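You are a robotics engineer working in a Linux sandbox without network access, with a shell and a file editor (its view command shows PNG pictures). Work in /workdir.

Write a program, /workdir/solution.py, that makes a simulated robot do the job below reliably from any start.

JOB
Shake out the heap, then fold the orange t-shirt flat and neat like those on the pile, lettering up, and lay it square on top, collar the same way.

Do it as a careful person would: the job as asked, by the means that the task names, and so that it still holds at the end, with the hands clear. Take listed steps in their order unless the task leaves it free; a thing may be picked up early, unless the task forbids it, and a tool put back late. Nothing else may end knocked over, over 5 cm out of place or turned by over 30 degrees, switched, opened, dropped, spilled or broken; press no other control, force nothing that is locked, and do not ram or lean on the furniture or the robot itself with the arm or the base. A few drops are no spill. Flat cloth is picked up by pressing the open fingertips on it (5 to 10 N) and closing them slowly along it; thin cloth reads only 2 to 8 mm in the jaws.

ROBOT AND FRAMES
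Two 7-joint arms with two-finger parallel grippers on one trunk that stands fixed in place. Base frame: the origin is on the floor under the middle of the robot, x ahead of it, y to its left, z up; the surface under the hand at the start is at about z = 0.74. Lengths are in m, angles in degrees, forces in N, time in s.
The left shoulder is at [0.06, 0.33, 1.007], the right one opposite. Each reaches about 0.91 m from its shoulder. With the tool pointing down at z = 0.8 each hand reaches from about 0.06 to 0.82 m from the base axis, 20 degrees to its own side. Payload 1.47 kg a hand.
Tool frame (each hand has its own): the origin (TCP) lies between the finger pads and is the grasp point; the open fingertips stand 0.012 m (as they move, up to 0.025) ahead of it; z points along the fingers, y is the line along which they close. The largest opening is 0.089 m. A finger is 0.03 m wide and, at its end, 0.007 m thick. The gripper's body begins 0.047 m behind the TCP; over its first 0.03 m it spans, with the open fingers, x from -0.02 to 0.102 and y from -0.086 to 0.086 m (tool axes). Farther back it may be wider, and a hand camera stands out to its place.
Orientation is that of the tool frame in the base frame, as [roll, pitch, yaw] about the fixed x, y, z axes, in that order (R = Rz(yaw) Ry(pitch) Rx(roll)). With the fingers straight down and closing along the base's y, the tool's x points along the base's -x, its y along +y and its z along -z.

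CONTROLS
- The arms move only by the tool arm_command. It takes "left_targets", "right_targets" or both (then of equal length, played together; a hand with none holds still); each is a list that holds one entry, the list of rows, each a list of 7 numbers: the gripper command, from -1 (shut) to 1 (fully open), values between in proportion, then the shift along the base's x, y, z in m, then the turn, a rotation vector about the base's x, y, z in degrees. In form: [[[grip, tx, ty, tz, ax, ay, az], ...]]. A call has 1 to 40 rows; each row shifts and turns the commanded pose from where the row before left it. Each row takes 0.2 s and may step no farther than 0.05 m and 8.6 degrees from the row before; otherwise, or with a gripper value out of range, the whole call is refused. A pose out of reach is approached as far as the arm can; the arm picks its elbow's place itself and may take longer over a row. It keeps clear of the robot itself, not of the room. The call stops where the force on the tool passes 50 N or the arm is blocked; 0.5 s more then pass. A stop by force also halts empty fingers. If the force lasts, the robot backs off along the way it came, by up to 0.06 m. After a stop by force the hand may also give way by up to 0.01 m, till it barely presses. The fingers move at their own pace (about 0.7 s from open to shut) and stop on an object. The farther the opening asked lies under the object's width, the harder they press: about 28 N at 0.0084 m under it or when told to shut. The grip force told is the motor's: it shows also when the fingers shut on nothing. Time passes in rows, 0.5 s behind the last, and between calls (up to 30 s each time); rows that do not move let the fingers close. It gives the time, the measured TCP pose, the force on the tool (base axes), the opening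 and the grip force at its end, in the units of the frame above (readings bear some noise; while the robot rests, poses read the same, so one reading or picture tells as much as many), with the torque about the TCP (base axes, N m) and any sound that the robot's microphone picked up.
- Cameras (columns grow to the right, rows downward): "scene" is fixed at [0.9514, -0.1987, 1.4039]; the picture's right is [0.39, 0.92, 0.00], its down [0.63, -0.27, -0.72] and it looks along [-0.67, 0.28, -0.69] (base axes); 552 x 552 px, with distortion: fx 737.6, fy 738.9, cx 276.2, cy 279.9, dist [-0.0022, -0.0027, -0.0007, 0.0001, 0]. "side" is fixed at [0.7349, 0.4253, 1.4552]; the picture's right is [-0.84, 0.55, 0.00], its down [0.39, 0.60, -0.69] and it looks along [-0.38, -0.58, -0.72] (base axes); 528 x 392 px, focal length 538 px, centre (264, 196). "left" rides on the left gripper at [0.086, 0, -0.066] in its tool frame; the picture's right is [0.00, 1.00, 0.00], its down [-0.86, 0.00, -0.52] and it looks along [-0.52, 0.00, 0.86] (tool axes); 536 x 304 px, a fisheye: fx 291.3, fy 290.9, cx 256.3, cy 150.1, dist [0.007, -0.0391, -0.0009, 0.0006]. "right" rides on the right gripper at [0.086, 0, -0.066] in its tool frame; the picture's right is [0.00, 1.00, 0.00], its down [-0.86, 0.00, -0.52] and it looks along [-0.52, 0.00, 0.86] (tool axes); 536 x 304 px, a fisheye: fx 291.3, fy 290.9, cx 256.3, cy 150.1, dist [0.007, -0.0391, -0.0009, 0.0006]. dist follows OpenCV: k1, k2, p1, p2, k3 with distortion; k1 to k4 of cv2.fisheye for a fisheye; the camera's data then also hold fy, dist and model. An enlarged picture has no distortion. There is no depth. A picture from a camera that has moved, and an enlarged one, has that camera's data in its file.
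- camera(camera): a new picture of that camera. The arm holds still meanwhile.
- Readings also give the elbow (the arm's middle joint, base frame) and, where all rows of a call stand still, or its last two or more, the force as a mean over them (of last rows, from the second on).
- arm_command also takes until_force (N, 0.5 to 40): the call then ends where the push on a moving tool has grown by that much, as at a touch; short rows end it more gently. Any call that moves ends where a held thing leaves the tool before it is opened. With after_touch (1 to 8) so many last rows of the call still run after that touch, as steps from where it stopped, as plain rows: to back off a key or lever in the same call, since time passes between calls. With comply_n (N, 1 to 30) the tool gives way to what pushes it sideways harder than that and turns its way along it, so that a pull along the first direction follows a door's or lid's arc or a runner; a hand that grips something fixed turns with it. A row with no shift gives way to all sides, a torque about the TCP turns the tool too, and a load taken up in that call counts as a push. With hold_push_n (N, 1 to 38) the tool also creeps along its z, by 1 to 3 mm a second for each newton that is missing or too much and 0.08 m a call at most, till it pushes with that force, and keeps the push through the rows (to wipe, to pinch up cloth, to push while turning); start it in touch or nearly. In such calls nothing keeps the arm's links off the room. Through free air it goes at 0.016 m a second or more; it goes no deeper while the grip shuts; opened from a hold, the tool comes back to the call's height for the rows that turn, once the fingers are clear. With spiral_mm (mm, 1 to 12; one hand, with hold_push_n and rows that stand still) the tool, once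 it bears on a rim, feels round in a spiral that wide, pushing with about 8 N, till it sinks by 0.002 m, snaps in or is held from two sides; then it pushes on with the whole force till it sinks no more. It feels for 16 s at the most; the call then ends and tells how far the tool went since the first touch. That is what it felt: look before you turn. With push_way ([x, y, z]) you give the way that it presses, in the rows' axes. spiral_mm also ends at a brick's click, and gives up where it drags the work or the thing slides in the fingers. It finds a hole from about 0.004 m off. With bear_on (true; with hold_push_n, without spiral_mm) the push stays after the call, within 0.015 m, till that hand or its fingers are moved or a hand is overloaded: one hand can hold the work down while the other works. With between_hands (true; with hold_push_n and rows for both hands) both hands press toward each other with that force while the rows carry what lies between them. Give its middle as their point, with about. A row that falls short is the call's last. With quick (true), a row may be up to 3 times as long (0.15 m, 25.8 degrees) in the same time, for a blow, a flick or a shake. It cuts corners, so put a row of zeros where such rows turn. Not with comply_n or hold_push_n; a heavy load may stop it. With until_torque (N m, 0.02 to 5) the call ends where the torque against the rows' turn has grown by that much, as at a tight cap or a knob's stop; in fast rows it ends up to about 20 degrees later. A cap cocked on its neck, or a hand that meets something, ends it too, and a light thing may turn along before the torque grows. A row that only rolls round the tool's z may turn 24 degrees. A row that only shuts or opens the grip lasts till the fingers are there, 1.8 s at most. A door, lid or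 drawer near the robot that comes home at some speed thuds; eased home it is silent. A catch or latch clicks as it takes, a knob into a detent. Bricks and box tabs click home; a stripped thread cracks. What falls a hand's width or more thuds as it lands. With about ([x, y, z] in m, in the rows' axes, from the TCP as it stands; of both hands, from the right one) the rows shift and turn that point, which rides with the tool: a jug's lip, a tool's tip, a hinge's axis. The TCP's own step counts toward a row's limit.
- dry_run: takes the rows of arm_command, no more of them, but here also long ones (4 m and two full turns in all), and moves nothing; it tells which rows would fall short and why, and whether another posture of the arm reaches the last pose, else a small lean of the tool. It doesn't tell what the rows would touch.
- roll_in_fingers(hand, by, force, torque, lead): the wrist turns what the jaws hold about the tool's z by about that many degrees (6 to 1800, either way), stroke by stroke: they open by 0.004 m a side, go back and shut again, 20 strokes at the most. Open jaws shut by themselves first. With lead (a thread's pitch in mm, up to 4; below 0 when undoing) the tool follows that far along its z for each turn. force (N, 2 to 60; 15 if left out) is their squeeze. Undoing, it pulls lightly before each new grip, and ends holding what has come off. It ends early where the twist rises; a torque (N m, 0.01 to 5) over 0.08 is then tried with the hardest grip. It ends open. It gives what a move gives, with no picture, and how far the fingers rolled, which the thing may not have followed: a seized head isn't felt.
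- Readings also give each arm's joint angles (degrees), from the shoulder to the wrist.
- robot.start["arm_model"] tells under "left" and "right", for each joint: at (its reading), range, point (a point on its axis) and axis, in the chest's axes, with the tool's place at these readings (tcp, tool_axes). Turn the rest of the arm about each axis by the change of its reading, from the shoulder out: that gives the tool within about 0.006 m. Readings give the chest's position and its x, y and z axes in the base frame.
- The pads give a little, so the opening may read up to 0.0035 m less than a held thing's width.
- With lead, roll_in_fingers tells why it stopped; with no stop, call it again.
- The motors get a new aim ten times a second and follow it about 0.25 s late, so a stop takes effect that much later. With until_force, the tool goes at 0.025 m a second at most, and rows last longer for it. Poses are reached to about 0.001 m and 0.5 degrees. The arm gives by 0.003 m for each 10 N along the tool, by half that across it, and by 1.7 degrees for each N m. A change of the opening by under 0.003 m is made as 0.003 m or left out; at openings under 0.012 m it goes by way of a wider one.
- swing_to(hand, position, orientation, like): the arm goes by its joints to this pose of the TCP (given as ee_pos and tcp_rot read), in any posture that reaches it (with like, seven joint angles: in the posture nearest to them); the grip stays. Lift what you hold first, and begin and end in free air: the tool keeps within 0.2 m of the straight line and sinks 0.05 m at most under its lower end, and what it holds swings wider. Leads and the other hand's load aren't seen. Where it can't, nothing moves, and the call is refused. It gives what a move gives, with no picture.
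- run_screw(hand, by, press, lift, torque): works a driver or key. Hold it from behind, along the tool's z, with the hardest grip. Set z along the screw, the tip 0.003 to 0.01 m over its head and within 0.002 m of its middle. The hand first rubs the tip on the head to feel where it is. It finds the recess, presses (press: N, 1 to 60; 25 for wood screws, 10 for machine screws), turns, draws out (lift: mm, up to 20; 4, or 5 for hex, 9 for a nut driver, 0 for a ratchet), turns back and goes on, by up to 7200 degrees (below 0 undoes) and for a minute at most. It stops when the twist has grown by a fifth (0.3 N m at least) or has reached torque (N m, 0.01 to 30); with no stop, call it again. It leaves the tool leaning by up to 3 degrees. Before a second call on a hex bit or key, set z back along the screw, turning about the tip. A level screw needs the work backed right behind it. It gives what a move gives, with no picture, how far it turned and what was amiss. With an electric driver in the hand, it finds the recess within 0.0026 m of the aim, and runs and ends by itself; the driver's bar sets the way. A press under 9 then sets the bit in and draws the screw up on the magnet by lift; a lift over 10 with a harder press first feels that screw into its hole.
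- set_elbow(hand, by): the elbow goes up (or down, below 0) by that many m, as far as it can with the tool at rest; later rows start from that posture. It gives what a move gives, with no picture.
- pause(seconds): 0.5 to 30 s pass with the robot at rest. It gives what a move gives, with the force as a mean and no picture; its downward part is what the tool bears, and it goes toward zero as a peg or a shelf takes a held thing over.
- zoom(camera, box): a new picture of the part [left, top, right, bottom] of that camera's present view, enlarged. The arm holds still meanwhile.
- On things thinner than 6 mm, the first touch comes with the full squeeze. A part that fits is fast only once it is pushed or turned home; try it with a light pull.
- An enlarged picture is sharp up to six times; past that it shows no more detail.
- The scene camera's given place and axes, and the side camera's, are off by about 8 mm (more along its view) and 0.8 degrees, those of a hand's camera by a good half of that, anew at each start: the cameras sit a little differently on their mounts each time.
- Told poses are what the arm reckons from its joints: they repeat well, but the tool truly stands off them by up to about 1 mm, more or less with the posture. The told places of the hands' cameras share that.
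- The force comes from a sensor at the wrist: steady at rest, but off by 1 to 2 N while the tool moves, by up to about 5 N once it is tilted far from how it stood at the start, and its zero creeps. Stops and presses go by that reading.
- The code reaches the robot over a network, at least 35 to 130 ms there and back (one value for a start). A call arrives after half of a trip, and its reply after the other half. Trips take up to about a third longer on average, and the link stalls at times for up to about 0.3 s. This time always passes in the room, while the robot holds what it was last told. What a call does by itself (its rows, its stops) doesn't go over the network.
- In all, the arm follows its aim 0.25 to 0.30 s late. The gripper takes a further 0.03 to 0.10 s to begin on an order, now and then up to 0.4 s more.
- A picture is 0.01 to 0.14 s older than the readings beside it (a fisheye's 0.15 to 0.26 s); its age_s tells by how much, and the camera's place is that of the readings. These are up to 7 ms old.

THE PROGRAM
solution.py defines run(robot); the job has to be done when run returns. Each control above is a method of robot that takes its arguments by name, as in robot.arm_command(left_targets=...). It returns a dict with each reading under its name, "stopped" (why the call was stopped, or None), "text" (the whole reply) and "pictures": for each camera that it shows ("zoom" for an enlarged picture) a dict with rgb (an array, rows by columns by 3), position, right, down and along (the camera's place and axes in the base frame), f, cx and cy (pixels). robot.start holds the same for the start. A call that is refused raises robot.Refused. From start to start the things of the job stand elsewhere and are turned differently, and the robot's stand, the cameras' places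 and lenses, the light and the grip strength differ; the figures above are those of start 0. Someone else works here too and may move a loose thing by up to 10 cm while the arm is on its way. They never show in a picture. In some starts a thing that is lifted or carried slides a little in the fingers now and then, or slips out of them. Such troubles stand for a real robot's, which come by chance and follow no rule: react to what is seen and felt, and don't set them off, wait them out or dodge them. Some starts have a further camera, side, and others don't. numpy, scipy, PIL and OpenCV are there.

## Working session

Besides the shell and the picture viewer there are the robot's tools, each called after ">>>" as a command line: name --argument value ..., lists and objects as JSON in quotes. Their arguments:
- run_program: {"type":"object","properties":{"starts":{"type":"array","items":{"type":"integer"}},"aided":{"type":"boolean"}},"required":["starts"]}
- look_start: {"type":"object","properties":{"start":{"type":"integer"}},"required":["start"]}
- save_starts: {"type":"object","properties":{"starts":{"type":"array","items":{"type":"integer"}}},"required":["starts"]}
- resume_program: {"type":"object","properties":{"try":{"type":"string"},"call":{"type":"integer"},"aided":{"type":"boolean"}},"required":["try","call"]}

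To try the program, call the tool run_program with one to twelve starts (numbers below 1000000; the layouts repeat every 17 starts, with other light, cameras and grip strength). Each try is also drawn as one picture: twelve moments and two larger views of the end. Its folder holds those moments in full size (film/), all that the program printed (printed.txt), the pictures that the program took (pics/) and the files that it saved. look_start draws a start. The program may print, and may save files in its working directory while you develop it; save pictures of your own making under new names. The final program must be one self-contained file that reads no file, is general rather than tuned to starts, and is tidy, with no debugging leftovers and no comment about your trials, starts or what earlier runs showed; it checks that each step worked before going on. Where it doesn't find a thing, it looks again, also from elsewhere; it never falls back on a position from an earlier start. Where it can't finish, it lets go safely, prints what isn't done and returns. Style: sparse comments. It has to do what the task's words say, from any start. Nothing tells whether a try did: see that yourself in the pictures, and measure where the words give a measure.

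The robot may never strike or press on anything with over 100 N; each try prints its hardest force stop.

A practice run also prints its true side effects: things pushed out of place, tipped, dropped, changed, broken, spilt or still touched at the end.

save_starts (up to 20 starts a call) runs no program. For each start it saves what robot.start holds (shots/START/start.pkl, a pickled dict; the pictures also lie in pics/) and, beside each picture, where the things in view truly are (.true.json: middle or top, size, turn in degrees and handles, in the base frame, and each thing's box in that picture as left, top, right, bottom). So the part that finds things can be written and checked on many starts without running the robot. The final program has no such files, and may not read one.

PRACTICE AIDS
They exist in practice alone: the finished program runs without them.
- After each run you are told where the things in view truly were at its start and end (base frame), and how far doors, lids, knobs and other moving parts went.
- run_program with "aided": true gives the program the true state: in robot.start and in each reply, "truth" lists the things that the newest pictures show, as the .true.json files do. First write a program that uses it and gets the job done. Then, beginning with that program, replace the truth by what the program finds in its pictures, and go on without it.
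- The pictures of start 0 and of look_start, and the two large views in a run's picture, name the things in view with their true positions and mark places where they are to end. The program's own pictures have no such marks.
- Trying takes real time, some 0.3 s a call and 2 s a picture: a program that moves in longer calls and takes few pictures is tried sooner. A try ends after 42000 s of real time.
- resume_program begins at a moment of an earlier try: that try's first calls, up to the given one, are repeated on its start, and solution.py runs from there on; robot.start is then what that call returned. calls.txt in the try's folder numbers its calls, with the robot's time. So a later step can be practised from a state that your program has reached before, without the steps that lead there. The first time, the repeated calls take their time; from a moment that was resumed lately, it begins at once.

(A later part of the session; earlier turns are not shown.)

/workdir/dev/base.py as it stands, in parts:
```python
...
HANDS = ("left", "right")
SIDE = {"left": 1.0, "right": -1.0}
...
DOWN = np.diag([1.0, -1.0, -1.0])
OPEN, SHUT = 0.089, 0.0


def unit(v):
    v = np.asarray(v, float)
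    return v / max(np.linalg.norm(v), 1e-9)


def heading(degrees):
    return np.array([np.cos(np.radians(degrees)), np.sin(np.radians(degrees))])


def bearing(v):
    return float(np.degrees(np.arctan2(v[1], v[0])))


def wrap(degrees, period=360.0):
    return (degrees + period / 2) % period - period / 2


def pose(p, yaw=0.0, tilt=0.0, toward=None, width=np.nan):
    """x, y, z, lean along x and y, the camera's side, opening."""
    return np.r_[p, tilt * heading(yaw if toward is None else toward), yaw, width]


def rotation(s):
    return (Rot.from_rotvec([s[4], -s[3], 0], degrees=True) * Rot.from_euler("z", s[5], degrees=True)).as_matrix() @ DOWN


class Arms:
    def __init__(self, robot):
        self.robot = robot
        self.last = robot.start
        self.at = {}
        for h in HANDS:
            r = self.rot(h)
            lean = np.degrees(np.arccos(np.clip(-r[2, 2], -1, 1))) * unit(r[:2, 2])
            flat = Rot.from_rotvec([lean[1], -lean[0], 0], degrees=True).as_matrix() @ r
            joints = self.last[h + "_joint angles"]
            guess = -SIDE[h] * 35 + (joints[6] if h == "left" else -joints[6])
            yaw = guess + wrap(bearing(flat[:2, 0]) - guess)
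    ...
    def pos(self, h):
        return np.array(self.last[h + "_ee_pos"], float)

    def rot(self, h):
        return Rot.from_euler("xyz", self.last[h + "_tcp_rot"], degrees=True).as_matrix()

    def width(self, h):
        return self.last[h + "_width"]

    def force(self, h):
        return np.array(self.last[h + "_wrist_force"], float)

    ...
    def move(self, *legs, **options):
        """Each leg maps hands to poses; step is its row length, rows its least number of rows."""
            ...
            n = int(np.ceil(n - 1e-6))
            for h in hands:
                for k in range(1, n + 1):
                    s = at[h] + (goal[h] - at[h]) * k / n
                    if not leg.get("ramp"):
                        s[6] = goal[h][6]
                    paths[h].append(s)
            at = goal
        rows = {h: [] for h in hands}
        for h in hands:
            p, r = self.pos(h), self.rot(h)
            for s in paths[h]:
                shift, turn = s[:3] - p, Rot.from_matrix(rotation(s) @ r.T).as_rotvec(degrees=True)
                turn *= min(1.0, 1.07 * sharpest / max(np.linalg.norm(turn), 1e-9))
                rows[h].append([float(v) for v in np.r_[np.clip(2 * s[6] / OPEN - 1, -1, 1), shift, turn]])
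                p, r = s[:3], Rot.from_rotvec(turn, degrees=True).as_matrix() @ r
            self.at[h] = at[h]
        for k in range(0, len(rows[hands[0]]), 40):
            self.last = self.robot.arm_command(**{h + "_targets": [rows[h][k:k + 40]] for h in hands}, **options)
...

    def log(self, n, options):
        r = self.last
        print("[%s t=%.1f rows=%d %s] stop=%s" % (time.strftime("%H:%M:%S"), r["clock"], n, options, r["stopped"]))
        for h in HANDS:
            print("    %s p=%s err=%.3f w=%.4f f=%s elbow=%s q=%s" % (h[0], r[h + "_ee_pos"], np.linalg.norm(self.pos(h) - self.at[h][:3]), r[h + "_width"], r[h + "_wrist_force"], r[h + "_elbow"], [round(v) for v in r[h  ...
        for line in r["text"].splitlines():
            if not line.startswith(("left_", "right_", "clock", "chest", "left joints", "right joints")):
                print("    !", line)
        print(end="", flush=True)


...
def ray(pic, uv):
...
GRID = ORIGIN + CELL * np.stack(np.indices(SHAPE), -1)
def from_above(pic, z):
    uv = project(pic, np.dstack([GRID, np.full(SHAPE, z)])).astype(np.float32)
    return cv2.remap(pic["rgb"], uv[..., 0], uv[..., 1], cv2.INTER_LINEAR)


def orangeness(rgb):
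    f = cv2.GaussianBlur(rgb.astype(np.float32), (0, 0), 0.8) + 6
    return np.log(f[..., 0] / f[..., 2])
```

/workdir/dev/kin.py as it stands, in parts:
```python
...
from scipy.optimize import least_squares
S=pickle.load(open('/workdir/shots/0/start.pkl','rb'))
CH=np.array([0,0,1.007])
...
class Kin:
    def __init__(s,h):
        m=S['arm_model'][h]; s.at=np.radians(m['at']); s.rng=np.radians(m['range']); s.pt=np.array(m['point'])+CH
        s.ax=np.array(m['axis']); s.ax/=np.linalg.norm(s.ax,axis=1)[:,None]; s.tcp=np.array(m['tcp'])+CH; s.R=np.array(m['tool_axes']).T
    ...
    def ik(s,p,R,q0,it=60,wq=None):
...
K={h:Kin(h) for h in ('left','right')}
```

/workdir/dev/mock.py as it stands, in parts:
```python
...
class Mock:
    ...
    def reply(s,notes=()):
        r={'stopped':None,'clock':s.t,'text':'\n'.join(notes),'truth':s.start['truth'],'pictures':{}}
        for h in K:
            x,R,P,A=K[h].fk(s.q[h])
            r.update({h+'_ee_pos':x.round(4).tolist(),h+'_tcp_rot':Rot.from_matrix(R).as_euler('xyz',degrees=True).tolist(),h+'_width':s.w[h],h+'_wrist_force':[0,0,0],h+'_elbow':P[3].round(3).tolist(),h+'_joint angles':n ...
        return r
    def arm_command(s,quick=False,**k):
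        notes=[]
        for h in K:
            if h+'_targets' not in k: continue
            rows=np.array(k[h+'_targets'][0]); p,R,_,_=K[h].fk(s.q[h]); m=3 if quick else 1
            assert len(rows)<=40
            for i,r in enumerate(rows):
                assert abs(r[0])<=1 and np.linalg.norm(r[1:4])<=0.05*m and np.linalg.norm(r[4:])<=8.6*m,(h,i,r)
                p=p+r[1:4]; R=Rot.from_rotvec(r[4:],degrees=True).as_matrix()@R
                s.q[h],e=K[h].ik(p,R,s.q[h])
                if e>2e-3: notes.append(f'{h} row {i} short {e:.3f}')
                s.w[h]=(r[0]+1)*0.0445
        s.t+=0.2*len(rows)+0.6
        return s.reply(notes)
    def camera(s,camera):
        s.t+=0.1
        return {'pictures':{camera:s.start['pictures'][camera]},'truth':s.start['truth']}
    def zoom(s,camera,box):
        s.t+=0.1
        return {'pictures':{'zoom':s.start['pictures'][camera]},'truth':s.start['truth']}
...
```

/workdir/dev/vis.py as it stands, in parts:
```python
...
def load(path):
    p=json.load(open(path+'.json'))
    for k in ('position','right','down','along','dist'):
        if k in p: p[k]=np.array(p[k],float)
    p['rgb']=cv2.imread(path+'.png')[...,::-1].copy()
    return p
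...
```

```bash
cd /workdir; grep -A2 "t=18.6" runs/003_start6/printed.txt | cut -c1-120; python3 - <<'E'
s=open('dev/base.py').read()
s=s.replace('''class Arms:
    def __init__(self, robot):
        self.robot = robot
''','''class Chain:
    """One arm's kinematics, to foresee its reach and where its elbow goes."""

    def __init__(self, model, chest):
        self.zero, self.limits = np.radians(model["at"]), np.radians(model["range"])
        self.points, self.tcp = np.array(model["point"]) + chest, np.array(model["tcp"]) + chest
        self.axes, self.frame = np.array([unit(v) for v in model["axis"]]), np.array(model["tool_axes"]).T

    def forward(self, q):
        r, t, points, axes = np.eye(3), np.zeros(3), [], []
        for point, axis, turn in zip(self.points, self.axes, Rot.from_rotvec(self.axes * (q - self.zero)[:, None]).as_matrix()):
            points.append(r @ point + t)
            axes.append(r @ axis)
            r, t = r @ turn, t + r @ (point - turn @ point)
        tcp, points, axes = r @ self.tcp + t, np.array(points), np.array(axes)
        return tcp, r @ self.frame, np.vstack([np.cross(axes, tcp - points).T, 0.3 * axes.T]), points[3] - 0.12 * axes[3]

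    def solve(self, q, s):
        goal = rotation(s)
        for _ in range(30):
            tcp, frame, jacobian, housing = self.forward(q)
            miss = np.r_[s[:3] - tcp, 0.3 * cv2.Rodrigues(goal @ frame.T)[0].ravel()]
            if np.linalg.norm(miss) < 5e-4:
                break
            step = jacobian.T @ np.linalg.solve(jacobian @ jacobian.T + 1e-4 * np.eye(6), miss)
            q = np.clip(q + step * min(1, 0.25 / abs(step).max()), *self.limits.T)
        return q, np.linalg.norm(miss), housing

    def outmost(self, q, path):
        """The least y that the elbow's housing has along a path."""
        least = np.inf
        for s in path:
            q, _, housing = self.solve(q, s)
            least = min(least, housing[1])
        return least

    def tucked(self, q, s):
        """The same pose with the elbow a little further to the left."""
        idle = np.linalg.svd(self.forward(q)[2])[2][-1]
        return max((self.solve(q + sign * 0.25 * idle, s) for sign in (1, -1)), key=lambda r: r[2][1])[0]


class Arms:
    def __init__(self, robot):
        self.robot = robot
        self.chain = {h: Chain(MODEL[h], [0, 0, 1.007]) for h in HANDS}
''')
s=s.replace('''        rows = {h: [] for h in hands}
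        for h in hands:
            p, r = self.pos(h), self.rot(h)''','''        if "right" in hands:
            self.clear_rack(paths["right"])
        rows = {h: [] for h in hands}
        for h in hands:
            p, r = self.pos(h), self.rot(h)''')
s=s.replace('''    def log(self, n, options):''','''    def joints(self, h):
        return np.radians(self.last[h + "_joint angles"])

    def clear_rack(self, path):
        """The rack stands close to the right elbow, so lean that inward before a path that would bring it out."""
        chain, q = self.chain["right"], self.joints("right")
        here = np.r_[self.pos("right"), self.at["right"][3:]]
        first = chain.outmost(q, path)
        if first > min(ELBOW_Y, chain.forward(q)[3][1] - 0.001):
            return
        for _ in range(12):
            q = chain.tucked(q, here)
            if chain.outmost(q, path) > ELBOW_Y + 0.025:
                break
        print("TUCK", round(first, 3), "->", round(chain.outmost(q, path), 3), np.degrees(q).round())
        self.swing("right", here, q)

    def swing(self, h, s, q):
        self.last = self.robot.swing_to(hand=h, position=s[:3].tolist(), like=np.degrees(q).tolist(),
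                                        orientation=Rot.from_matrix(rotation(s)).as_euler("xyz", degrees=True).tolist())
        self.at[h][:6] = s[:6]
        self.log(0, "swing")

    def log(self, n, options):''')
s=s.replace('''        for line in r["text"].splitlines():''','''        print("      housing y %.3f" % self.chain["right"].forward(self.joints("right"))[3][1])
        for line in r["text"].splitlines():''')
import pickle
m=pickle.load(open('shots/0/start.pkl','rb'))['arm_model']
s=s.replace('OPEN, SHUT = 0.089, 0.0\n','OPEN, SHUT = 0.089, 0.0\nELBOW_Y = -0.44\nMODEL = '+repr(m)+'\n')
s=s.replace('''"right joints")):
                print("    !", line)''','''"right joints", "hardest", "stops so")):
                print("    !", line)''')
open('dev/base.py','w').write(s)
s=open('dev/mock.py').read()
s=s.replace('''    def camera(s,camera):''','''    def swing_to(s,hand,position,orientation,like):
        s.q[hand],e=K[hand].ik(np.array(position),Rot.from_euler('xyz',orientation,degrees=True).as_matrix(),np.radians(like)); s.t+=1.5
        return s.reply()
    def camera(s,camera):''')
s=s.replace("s.w[h]=(r[0]+1)*0.0445","s.w[h]=max(0.004,(r[0]+1)*0.0445)")
open('dev/mock.py','w').write(s)
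E
cat > dev/e3.py <<'E'

import os
TABLE = 0.74
SHOULDER = {h: np.array([0.06, 0.33 * SIDE[h]]) for h in HANDS}


def truth(r, name="orange t-shirt"):
    return [t for t in r.get("truth", []) if t["name"] == name]


def tips_ahead(width):
    return 0.0265 - 1.6 * width ** 2


def stance(h, spot, across, width, lift=0.0):
    """The pose whose fingertips touch the table at a spot and close along the bearing across."""
    out = spot - SHOULDER[h]
    yaw = bearing(out) + wrap(across + 90 - bearing(out), 180)
    tilt = 0.0
    while tilt < 45 and np.linalg.norm(out - 0.25 * np.sin(np.radians(tilt)) * heading(yaw)) > 0.685:
        tilt += 5
    t = np.radians(tilt)
    back = tips_ahead(width) * np.sin(t) - 0.012 * np.cos(t) * (tilt > 0)
    return pose([*(spot - back * heading(yaw)), TABLE + tips_ahead(width) * np.cos(t) + 0.012 * np.sin(t) + lift], yaw, tilt, width=width)


class Job:
    def __init__(self, robot):
        self.robot, self.a = robot, Arms(robot)
        self.n = int(os.getcwd().split("start")[-1]) if "start" in os.getcwd() else 0

    def cam(self, c, tag=""):
        r = self.robot.camera(camera=c)
        t = truth(r)
        print("cam", c, tag, [(u["own_corners"], u["neck"], u["lies_open"]) for u in t], flush=True)
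        self.truth = t[0] if t else None
        return r["pictures"][c]

    def mask(self, pic):
        m = orangeness(from_above(pic, 0.742)) > 0.6
        d = GRID - self.pile["centre"][:2]
        u = heading(self.pile["yaw"])
        m &= ~((abs(d @ u) < 0.14) & (abs(d @ [-u[1], u[0]]) < 0.15))
        m &= (GRID[..., 0] > self.near) & (GRID[..., 1] > self.edge) & (GRID[..., 0] < 1.0)
        m = ndimage.binary_opening(ndimage.binary_fill_holes(m), iterations=2)
        lab, n = ndimage.label(m)
        return lab == 1 + np.argmax(np.bincount(lab.ravel())[1:]) if n else m

    def tip(self, mask, way, inset=0.018):
        pts = GRID[mask]
        tip = pts[np.argmax(pts @ way)]
        way = unit(tip - pts[np.linalg.norm(pts - tip, axis=1) < 0.04].mean(0))
        print("tip", tip, way)
        return tip - inset * way, bearing(way) + 90

    def pinch(self, spots, before=(), width=0.045, also={}):
        a = self.a
        a.move(*before, {**also, **{h: stance(h, *s, width, 0.07) for h, s in spots.items()}}, {h: stance(h, *s, width, 0.008) for h, s in spots.items()}, quick=True)
        zero = {h: a.force(h)[2] for h in spots}
        low = {h: stance(h, *s, width, -0.0005) for h, s in spots.items()}
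        legs = [{**low, "rows": 2}]
        if self.n % 2:
            a.move(legs.pop())
        a.move(*legs, {**{h: a.to(h, low[h][:3] + [0, 0, 0.003], width=SHUT) if False else np.r_[low[h][:2], low[h][2] + 0.0025, low[h][3:6], SHUT] for h in spots}, "rows": 5, "ramp": True})
        print("PINCH", {h: (a.width(h), round(a.force(h)[2] - zero[h], 1)) for h in spots})

    def shake(self, at, by=0.13):
        low = {h: s - np.r_[0, 0, by, 0, 0, 0, 0] for h, s in at.items()}
        return [low, at, low, at]

    def hang_length(self, pic):
        hold = self.a.pos("right")
        m = orangeness(pic["rgb"]) > 0.7
        v, u = np.nonzero(ndimage.binary_opening(m, iterations=1))
        d = ray(pic, np.stack([u, v], -1))
        to = hold[:2] - pic["position"][:2]
        p = pic["position"] + d * (to @ to / np.maximum(d[:, :2] @ to, 1e-3))[:, None]
        p = p[(np.linalg.norm(p[:, :2] - hold[:2], axis=1) < 0.2) & (p[:, 2] > 0.76)]
        return hold[2] - np.sort(p[:, 2])[5] if len(p) > 50 else 0.3

    def pair(self, x, d, z, tilt, yc=0.03):
        return {h: pose([x, yc + SIDE[h] * d / 2, z], -SIDE[h] * 30, tilt, -SIDE[h] * 10) for h in HANDS}

    def run(self):
        a = self.a
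        self.pile = truth(self.robot.start, "folded orange t-shirt")
        second = abs(truth(self.robot.start)[0]["centre"][0] - 0.527) < 0.01
        self.near, self.edge = (0.24, -0.32) if second else (0.28, -0.26)
        top = pose([0.50, 0.02, 1.33], 0, 27, width=OPEN)
        park = pose([0.56, -0.27, 1.25], 20, 27)
        z = a.pos("right")[2]
        a.move({"right": pose([0.56, -0.12, z], 130), "left": pose([0.45, 0.22, 1.15], -130)}, quick=True)
        s = pose([0.58, -0.18, 1.1], 20, 10)
        q = a.chain["right"].solve(np.radians([80, 35, -60, 85, 35, 70, 0]), s)[0]
        a.swing("right", s, q)
        a.move({"left": top, "right": park}, quick=True)
        r = self.robot.camera(camera="left")
        self.pile = (truth(r, "folded orange t-shirt") or self.pile)[0]
        m = self.mask(r["pictures"]["left"])
        centre = GRID[m].mean(0)
        pts = GRID[m]
        spot = self.tip(m, unit(pts[np.argmax(np.linalg.norm(pts - centre, axis=1))] - centre), 0.02)
        side = pose([0.50, 0.34, 1.0], -75, 112)
        aside = pose([0.50, 0.25, 1.25], -20, 31, width=OPEN)
        self.pinch({"right": spot}, also={"left": aside})
        for k in range(4):
            hang = {"right": pose([0.60, -0.02, 1.46], 30, 70)}
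            a.move({"right": a.to("right", by=[0, 0, 0.12])}, {**hang, "left": side, "step": 0.11}, *self.shake(hang), {**hang, "rows": 2}, quick=True)
            length = self.hang_length(self.cam("left", "hang"))
            self.cam("scene")
            print("L", length, "true", None if not self.truth else 1.46 - min(c[2] for c in self.truth["own_corners"] + self.truth["corners"]))
            last = (k > 0 and length > 0.52) or k == 3
            legs = [{"right": pose([0.66, 0.06, TABLE + length + 0.03], 30, 70 if length > 0.5 else 55), "step": 0.1},
                    {"right": pose([0.50, -0.14, TABLE + length - 0.15], 30, 40), "left": pose([0.56, 0.12, 1.22], -20, 31), "step": 0.06}]
            if not last:
                legs += [{"right": pose([0.40, -0.19, TABLE + 0.12], 30, 0), "step": 0.09}, {"right": pose([0.40, -0.19, TABLE + 0.121], 30, 0, width=0.05)},
                         {"right": pose([0.42, -0.19, TABLE + 0.2], 30, 0, width=0.05), "rows": 2}]
            a.move(*legs, quick=True)
            m = self.mask(self.cam("left", "trail"))
            spot = self.tip(m, unit([0.16, 0.2]))
            if last:
                self.pinch({"left": spot})
                break
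            self.pinch({"right": spot}, also={"left": aside})
        d = length - 0.05
        hold = self.pair(0.60, d, 1.28, 45)
        a.move({"left": a.to("left", by=[0, 0, 0.1])}, {**hold, "step": 0.1}, quick=True)
        d = self.stretch(d, 0.60, 1.28, 45)
        hold = self.pair(0.60, d, 1.28, 45)
        a.move(*self.shake(hold, 0.1), self.pair(0.70, d, 1.2, 45), {**self.pair(0.40, d, 0.88, 10), "step": 0.07}, quick=True)
        self.cam("left", "diag held"), self.cam("right"), self.cam("scene")
        a.move({"left": a.to("left", by=[0, -0.08, -0.05]), "right": a.to("right", by=[0, 0.06, -0.03])},
               {"left": a.to("left", a.at["left"][:3] + [0, -0.08, -0.049], width=0.06), "rows": 2}, {"left": top}, quick=True)
        m = self.mask(self.cam("left", "diag"))
        self.robot.zoom(camera="left", box=[116, 0, 416, 300])
        spot = self.tip(m, np.array([1.0, 0.0]))
        self.pinch({"left": spot})
        d = np.linalg.norm(a.pos("left") - a.pos("right")) - 0.01
        a.move({h: a.to(h, by=[0, 0, 0.1]) for h in HANDS}, {**self.pair(0.60, d, 1.36, 55), "step": 0.1}, quick=True)
        d = self.stretch(d, 0.60, 1.36, 55)
        hold = self.pair(0.60, d, 1.36, 55)
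        a.move(*self.shake(hold, 0.1), {**hold, "rows": 2}, quick=True)
        self.cam("scene", "hang2")
        yc = self.edge + 0.26
        a.move(self.pair(0.80, d, 1.27, 60, yc), {**self.pair(0.34, d, 0.81, 5, yc), "step": 0.07}, quick=True)
        a.move({**{h: a.to(h, by=[0, 0, 0.002], width=0.05) for h in HANDS}, "rows": 2}, {h: a.to(h, by=[0, 0, 0.1], width=OPEN) for h in HANDS}, {"left": top, "right": park}, quick=True)
        self.cam("left", "end")
        self.robot.zoom(camera="left", box=[116, 0, 416, 300])

    def stretch(self, d, x, z, tilt):
        a = self.a
        pull = (a.force("right")[1] - a.force("left")[1]) / 2
        if pull < 2.5:
            a.move(self.pair(x, min(d + 0.2, 0.66), z, tilt), until_force=3.5)
        got = a.pos("left")[1] - a.pos("right")[1]
        print("STRETCH", d, pull, "->", got, (a.force("right")[1] - a.force("left")[1]) / 2)
        return got - 0.012


def run(robot):
    Job(robot).run()
E
cat dev/base.py dev/e3.py > solution.py; time python3 dev/mock.py 13 | grep -v "^cam" | cut -c1-150
```

```text
[00:57:46 t=18.6 rows=8 {'hold_push_n': 7}] stop=None
    l p=[0.4796, 0.2194, 1.3301] err=0.001 w=0.0888 f=[0.4, -0.1, -0.1] elbow=[0.02, 0.339, 1.3021] q=[16, -18, 3, 86, -
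    r p=[0.4212, -0.1787, 0.7646] err=0.012 w=0.0000 f=[-1.3, 0.9, 7.8] elbow=[0.1409, -0.2691, 1.287] q=[50, 10, -26, 1
[01:23:23 t=1.2 rows=3 {'quick': True}] stop=None
    l p=[0.4495, 0.2195, 1.1503] err=0.001 w=0.0887 f=[0, 0, 0] elbow=[0.06, 0.361, 1.303] q=[45, -14, -25, 99, -6, 93, -109]
    r p=[0.5599, -0.1203, 1.0295] err=0.000 w=0.0887 f=[0, 0, 0] elbow=[0.16, -0.27, 1.281] q=[39, 13, -19, 91, 4, 77, -110]
      housing y -0.382
[01:23:23 t=2.7 rows=0 swing] stop=None
    l p=[0.4495, 0.2195, 1.1503] err=0.001 w=0.0887 f=[0, 0, 0] elbow=[0.06, 0.361, 1.303] q=[45, -14, -25, 99, -6, 93, -109]
    r p=[0.58, -0.18, 1.1] err=0.000 w=0.0887 f=[0, 0, 0] elbow=[0.12, -0.253, 1.288] q=[84, 14, -77, 92, 17, 75, -15]
      housing y -0.368
[01:23:23 t=4.7 rows=7 {'quick': True}] stop=None
    l p=[0.5, 0.02, 1.33] err=0.000 w=0.0890 f=[0, 0, 0] elbow=[0.152, 0.234, 1.273] q=[50, 16, -9, 41, -15, 101, 36]
    r p=[0.56, -0.27, 1.25] err=0.000 w=0.0887 f=[0, 0, 0] elbow=[0.068, -0.259, 1.296] q=[118, 18, -129, 89, 27, 78, -30]
      housing y -0.373
tip [ 0.582 -0.06 ] [ 0.12817536 -0.99175152]
TUCK -0.463 -> -0.341 [ 108.   22. -125.   89.   34.   81.  -33.]
[01:23:23 t=6.3 rows=0 swing] stop=None
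    l p=[0.5, 0.02, 1.33] err=0.000 w=0.0890 f=[0, 0, 0] elbow=[0.152, 0.234, 1.273] q=[50, 16, -9, 41, -15, 101, 36]
    r p=[0.56, -0.27, 1.2501] err=0.000 w=0.0887 f=[0, 0, 0] elbow=[0.075, -0.237, 1.289] q=[108, 22, -125, 89, 34, 81, -33]
      housing y -0.345
[01:23:23 t=7.9 rows=5 {'quick': True}] stop=None
    l p=[0.5, 0.25, 1.25] err=0.000 w=0.0890 f=[0, 0, 0] elbow=[0.007, 0.407, 1.29] q=[43, -27, -24, 105, -10, 69, -1]
    r p=[0.5794, -0.0401, 0.7712] err=0.000 w=0.0450 f=[0, 0, 0] elbow=[0.2, -0.128, 1.175] q=[64, 48, -43, 95, 39, 53, -92]
      housing y -0.216
[01:23:23 t=9.9 rows=7 {}] stop=None
    l p=[0.5, 0.25, 1.25] err=0.000 w=0.0890 f=[0, 0, 0] elbow=[0.007, 0.407, 1.29] q=[43, -27, -24, 105, -10, 69, -1]
    r p=[0.5794, -0.0402, 0.7653] err=0.000 w=0.0040 f=[0, 0, 0] elbow=[0.201, -0.127, 1.172] q=[63, 48, -42, 95, 40, 53, -92]
      housing y -0.214
PINCH {'right': (0.004, np.float64(0.0))}
TUCK -0.466 -> -0.367 [ 69.  53. -50.  94.  47.  57. -96.]
[01:23:23 t=11.4 rows=0 swing] stop=None
    l p=[0.5, 0.25, 1.25] err=0.000 w=0.0890 f=[0, 0, 0] elbow=[0.007, 0.407, 1.29] q=[43, -27, -24, 105, -10, 69, -1]
    r p=[0.5794, -0.0402, 0.7653] err=0.000 w=0.0040 f=[0, 0, 0] elbow=[0.19, -0.108, 1.157] q=[69, 53, -50, 94, 47, 57, -96]
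      housing y -0.188
[01:23:23 t=14.6 rows=13 {'quick': True}] stop=None
    l p=[0.5, 0.34, 1.0] err=0.000 w=0.0890 f=[0, 0, 0] elbow=[0.022, 0.611, 0.917] q=[72, -106, -98, 130, 6, 53, -101]
    r p=[0.6, -0.02, 1.46] err=0.000 w=0.0040 f=[0, 0, 0] elbow=[0.094, -0.254, 1.293] q=[105, 12, -89, 71, 27, 40, -14]
      housing y -0.367
L 0.6995334516778977 true 0.719
TUCK -0.529 -> -0.379 [  95.   34. -109.   67.   69.   56.  -29.]
[01:23:23 t=16.3 rows=0 swing] stop=None
    l p=[0.5, 0.34, 1.0] err=0.000 w=0.0890 f=[0, 0, 0] elbow=[0.022, 0.611, 0.917] q=[72, -106, -98, 130, 6, 53, -101]
    r p=[0.6, -0.02, 1.46] err=0.000 w=0.0040 f=[0, 0, 0] elbow=[0.096, -0.176, 1.259] q=[95, 34, -109, 67, 69, 56, -29]
      housing y -0.273
[01:23:24 t=20.1 rows=16 {'quick': True}] stop=None
    l p=[0.5599, 0.12, 1.22] err=0.000 w=0.0890 f=[0, 0, 0] elbow=[0.078, 0.345, 1.304] q=[53, -9, -26, 96, -8, 61, 8]
    r p=[0.42, -0.19, 0.94] err=0.000 w=0.0500 f=[0, 0, 0] elbow=[0.073, -0.408, 1.294] q=[71, -21, -46, 136, -17, 60, 5]
      housing y -0.512
    ! right row 1 short 0.014
tip [0.628 0.132] [0.53220372 0.84661632]
[01:23:24 t=21.6 rows=4 {'quick': True}] stop=None
    l p=[0.5, 0.25, 1.25] err=0.000 w=0.0890 f=[0, 0, 0] elbow=[0.013, 0.421, 1.286] q=[49, -29, -28, 105, -14, 69, 2]
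    r p=[0.6225, 0.1233, 0.773] err=0.000 w=0.0450 f=[0, 0, 0] elbow=[0.24, -0.113, 1.103] q=[56, 63, -32, 63, 39, 55, -37]
      housing y -0.194
[01:23:24 t=23.6 rows=7 {}] stop=None
    l p=[0.5, 0.25, 1.25] err=0.000 w=0.0890 f=[0, 0, 0] elbow=[0.013, 0.421, 1.286] q=[49, -29, -28, 105, -14, 69, 2]
    r p=[0.6226, 0.1234, 0.767] err=0.000 w=0.0040 f=[0, 0, 0] elbow=[0.241, -0.112, 1.1] q=[56, 63, -32, 62, 39, 54, -37]
      housing y -0.193
PINCH {'right': (0.004, np.float64(0.0))}
TUCK -0.464 -> -0.368 [ 63.  69. -49.  61.  57.  61. -43.]
[01:23:24 t=25.1 rows=0 swing] stop=None
    l p=[0.5, 0.25, 1.25] err=0.000 w=0.0890 f=[0, 0, 0] elbow=[0.013, 0.421, 1.286] q=[49, -29, -28, 105, -14, 69, 2]
    r p=[0.6226, 0.1234, 0.767] err=0.000 w=0.0040 f=[0, 0, 0] elbow=[0.224, -0.092, 1.078] q=[63, 69, -49, 61, 57, 61, -43]
      housing y -0.156
[01:23:24 t=28.3 rows=13 {'quick': True}] stop=None
    l p=[0.5, 0.34, 1.0] err=0.000 w=0.0890 f=[0, 0, 0] elbow=[0.021, 0.598, 0.884] q=[71, -113, -97, 131, -2, 53, -94]
    r p=[0.6, -0.02, 1.46] err=0.000 w=0.0040 f=[0, 0, 0] elbow=[0.094, -0.255, 1.293] q=[105, 12, -89, 71, 27, 40, -14]
      housing y -0.367
L 0.6995334516778977 true 0.719
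TUCK -0.509 -> -0.381 [  95.   34. -109.   67.   69.   56.  -29.]
[01:23:24 t=30.0 rows=0 swing] stop=None
    l p=[0.5, 0.34, 1.0] err=0.000 w=0.0890 f=[0, 0, 0] elbow=[0.021, 0.598, 0.884] q=[71, -113, -97, 131, -2, 53, -94]
    r p=[0.6, -0.02, 1.46] err=0.000 w=0.0040 f=[0, 0, 0] elbow=[0.096, -0.176, 1.259] q=[95, 34, -109, 67, 69, 56, -29]
      housing y -0.273
[01:23:24 t=32.2 rows=8 {'quick': True}] stop=None
    l p=[0.56, 0.12, 1.22] err=0.000 w=0.0890 f=[0, 0, 0] elbow=[0.081, 0.35, 1.303] q=[61, -10, -33, 96, -10, 61, 9]
    r p=[0.5, -0.14, 1.2895] err=0.000 w=0.0040 f=[0, 0, 0] elbow=[0.049, -0.432, 1.287] q=[68, -28, -32, 102, -19, 62, 7]
      housing y -0.521
    ! right row 1 short 0.014
tip [0.628 0.132] [0.53220372 0.84661632]
[01:23:24 t=34.1 rows=6 {'quick': True}] stop=None
    l p=[0.6184, 0.1167, 0.7712] err=0.000 w=0.0450 f=[0, 0, 0] elbow=[0.24, 0.176, 1.188] q=[47, 44, -32, 95, 29, 50, 61]
    r p=[0.5, -0.14, 1.2895] err=0.000 w=0.0040 f=[0, 0, 0] elbow=[0.049, -0.432, 1.287] q=[68, -28, -32, 102, -19, 62, 7]
      housing y -0.521
[01:23:24 t=36.1 rows=7 {}] stop=None
    l p=[0.6184, 0.1168, 0.7653] err=0.000 w=0.0040 f=[0, 0, 0] elbow=[0.242, 0.175, 1.185] q=[47, 44, -32, 95, 29, 49, 61]
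    r p=[0.5, -0.14, 1.2895] err=0.000 w=0.0040 f=[0, 0, 0] elbow=[0.049, -0.432, 1.287] q=[68, -28, -32, 102, -19, 62, 7]
      housing y -0.521
PINCH {'left': (0.004, np.float64(0.0))}
TUCK -0.537 -> -0.406 [-25. -27.  31. 101.  31.  66. -26.]
[01:23:24 t=37.6 rows=0 swing] stop=None
    l p=[0.6184, 0.1168, 0.7653] err=0.000 w=0.0040 f=[0, 0, 0] elbow=[0.242, 0.175, 1.185] q=[47, 44, -32, 95, 29, 49, 61]
    r p=[0.5, -0.14, 1.2895] err=0.000 w=0.0040 f=[0, 0, 0] elbow=[-0.015, -0.266, 1.288] q=[-25, -27, 31, 101, 31, 66, -26]
      housing y -0.382
[01:23:24 t=39.4 rows=6 {'quick': True}] stop=None
    l p=[0.6, 0.3548, 1.28] err=0.000 w=0.0040 f=[0, 0, 0] elbow=[0.046, 0.434, 1.286] q=[60, -26, -49, 100, -20, 52, -19]
    r p=[0.6, -0.2948, 1.28] err=0.000 w=0.0040 f=[0, 0, 0] elbow=[0.039, -0.288, 1.301] q=[-32, -17, 27, 101, 22, 51, -40]
      housing y -0.406
[01:23:24 t=40.2 rows=1 {'until_force': 3.5}] stop=None
    l p=[0.6, 0.36, 1.28] err=0.000 w=0.0040 f=[0, 0, 0] elbow=[0.046, 0.435, 1.285] q=[60, -26, -50, 100, -20, 52, -19]
    r p=[0.6, -0.2999, 1.28] err=0.000 w=0.0040 f=[0, 0, 0] elbow=[0.039, -0.289, 1.301] q=[-32, -17, 27, 101, 22, 51, -40]
      housing y -0.407
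STRETCH 0.6495334516778977 0.0 -> 0.6598999999999999 0.0
TUCK -0.455 -> -0.375 [-71. -29.  51.  98.  46.  62. -55.]
[01:23:24 t=41.7 rows=0 swing] stop=None
    l p=[0.6, 0.36, 1.28] err=0.000 w=0.0040 f=[0, 0, 0] elbow=[0.046, 0.435, 1.285] q=[60, -26, -50, 100, -20, 52, -19]
    r p=[0.6, -0.2999, 1.28] err=0.000 w=0.0040 f=[0, 0, 0] elbow=[0.063, -0.21, 1.279] q=[-71, -29, 51, 98, 46, 62, -55]
      housing y -0.311
[01:23:24 t=44.7 rows=12 {'quick': True}] stop=None
    l p=[0.3999, 0.3539, 0.88] err=0.000 w=0.0040 f=[0, 0, 0] elbow=[-0.02, 0.44, 1.272] q=[38, -33, -46, 158, -32, 41, -11]
    r p=[0.3999, -0.2939, 0.88] err=0.000 w=0.0040 f=[0, 0, 0] elbow=[-0.019, -0.175, 1.249] q=[-48, -41, 56, 156, 47, 49, -59]
      housing y -0.277
[01:23:24 t=47.2 rows=8 {'quick': True}] stop=None
    l p=[0.5, 0.0201, 1.3299] err=0.000 w=0.0890 f=[0, 0, 0] elbow=[0.15, 0.233, 1.273] q=[53, 17, -14, 42, -13, 101, 35]
    r p=[0.4, -0.2339, 0.85] err=0.000 w=0.0040 f=[0, 0, 0] elbow=[-0.018, -0.178, 1.251] q=[-46, -38, 67, 155, 53, 43, -52]
      housing y -0.273
tip [0.674 0.054] [0.99999328 0.00366722]
[01:23:24 t=49.0 rows=5 {'quick': True}] stop=None
    l p=[0.656, 0.0539, 0.7713] err=0.000 w=0.0450 f=[0, 0, 0] elbow=[0.282, 0.196, 1.153] q=[34, 51, -13, 76, 12, 55, 19]
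    r p=[0.4, -0.2339, 0.85] err=0.000 w=0.0040 f=[0, 0, 0] elbow=[-0.018, -0.178, 1.251] q=[-46, -38, 67, 155, 53, 43, -52]
      housing y -0.273
[01:23:24 t=51.0 rows=7 {}] stop=None
    l p=[0.656, 0.0539, 0.7652] err=0.000 w=0.0040 f=[0, 0, 0] elbow=[0.283, 0.195, 1.15] q=[34, 51, -13, 76, 12, 54, 19]
    r p=[0.4, -0.2339, 0.85] err=0.000 w=0.0040 f=[0, 0, 0] elbow=[-0.018, -0.178, 1.251] q=[-46, -38, 67, 155, 53, 43, -52]
      housing y -0.273
PINCH {'left': (0.004, np.float64(0.0))}
[01:23:24 t=53.0 rows=7 {'quick': True}] stop=None
    l p=[0.6, 0.2222, 1.36] err=0.000 w=0.0040 f=[0, 0, 0] elbow=[0.05, 0.365, 1.302] q=[40, -15, -22, 94, -14, 46, -10]
    r p=[0.6, -0.1622, 1.36] err=0.000 w=0.0040 f=[0, 0, 0] elbow=[0.047, -0.202, 1.275] q=[-64, -30, 57, 89, 39, 53, -36]
      housing y -0.309
[01:23:24 t=54.2 rows=3 {'until_force': 3.5}] stop=None
    l p=[0.5999, 0.3222, 1.36] err=0.000 w=0.0040 f=[0, 0, 0] elbow=[0.037, 0.386, 1.298] q=[40, -19, -32, 95, -7, 46, -24]
    r p=[0.6, -0.2622, 1.36] err=0.000 w=0.0040 f=[0, 0, 0] elbow=[0.046, -0.229, 1.287] q=[-61, -26, 46, 93, 41, 54, -47]
      housing y -0.338
STRETCH 0.38440573018149726 0.0 -> 0.5844 0.0
[01:23:24 t=56.0 rows=6 {'quick': True}] stop=None
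    l p=[0.6, 0.3162, 1.36] err=0.000 w=0.0040 f=[0, 0, 0] elbow=[0.037, 0.386, 1.298] q=[40, -19, -32, 95, -8, 46, -23]
    r p=[0.6, -0.2562, 1.36] err=0.000 w=0.0040 f=[0, 0, 0] elbow=[0.046, -0.227, 1.286] q=[-61, -26, 47, 93, 41, 54, -46]
      housing y -0.336
TUCK -0.555 -> -0.385 [-69. -30.  50.  92.  49.  58. -50.]
[01:23:24 t=57.6 rows=0 swing] stop=None
    l p=[0.6, 0.3162, 1.36] err=0.000 w=0.0040 f=[0, 0, 0] elbow=[0.037, 0.386, 1.298] q=[40, -19, -32, 95, -8, 46, -23]
    r p=[0.6, -0.2562, 1.36] err=0.000 w=0.0040 f=[0, 0, 0] elbow=[0.055, -0.204, 1.277] q=[-69, -30, 50, 92, 49, 58, -50]
      housing y -0.306
[01:23:24 t=60.6 rows=12 {'quick': True}] stop=None
    l p=[0.34, 0.2862, 0.81] err=0.000 w=0.0040 f=[0, 0, 0] elbow=[0.011, 0.415, 1.288] q=[40, -26, -39, 169, -31, 31, 0]
    r p=[0.34, -0.2862, 0.81] err=0.000 w=0.0040 f=[0, 0, 0] elbow=[-0.026, -0.191, 1.256] q=[-42, -37, 61, 166, 53, 41, -58]
      housing y -0.290
[01:23:24 t=62.6 rows=7 {'quick': True}] stop=None
    l p=[0.5, 0.02, 1.33] err=0.000 w=0.0890 f=[0, 0, 0] elbow=[0.153, 0.235, 1.273] q=[48, 16, -7, 41, -16, 101, 36]
    r p=[0.5599, -0.27, 1.2501] err=0.000 w=0.0890 f=[0, 0, 0] elbow=[0.068, -0.257, 1.295] q=[-63, -18, 51, 89, 28, 78, -30]
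      housing y -0.370
real	0m2.036s
user	0m1.936s
sys	0m0.178s
```

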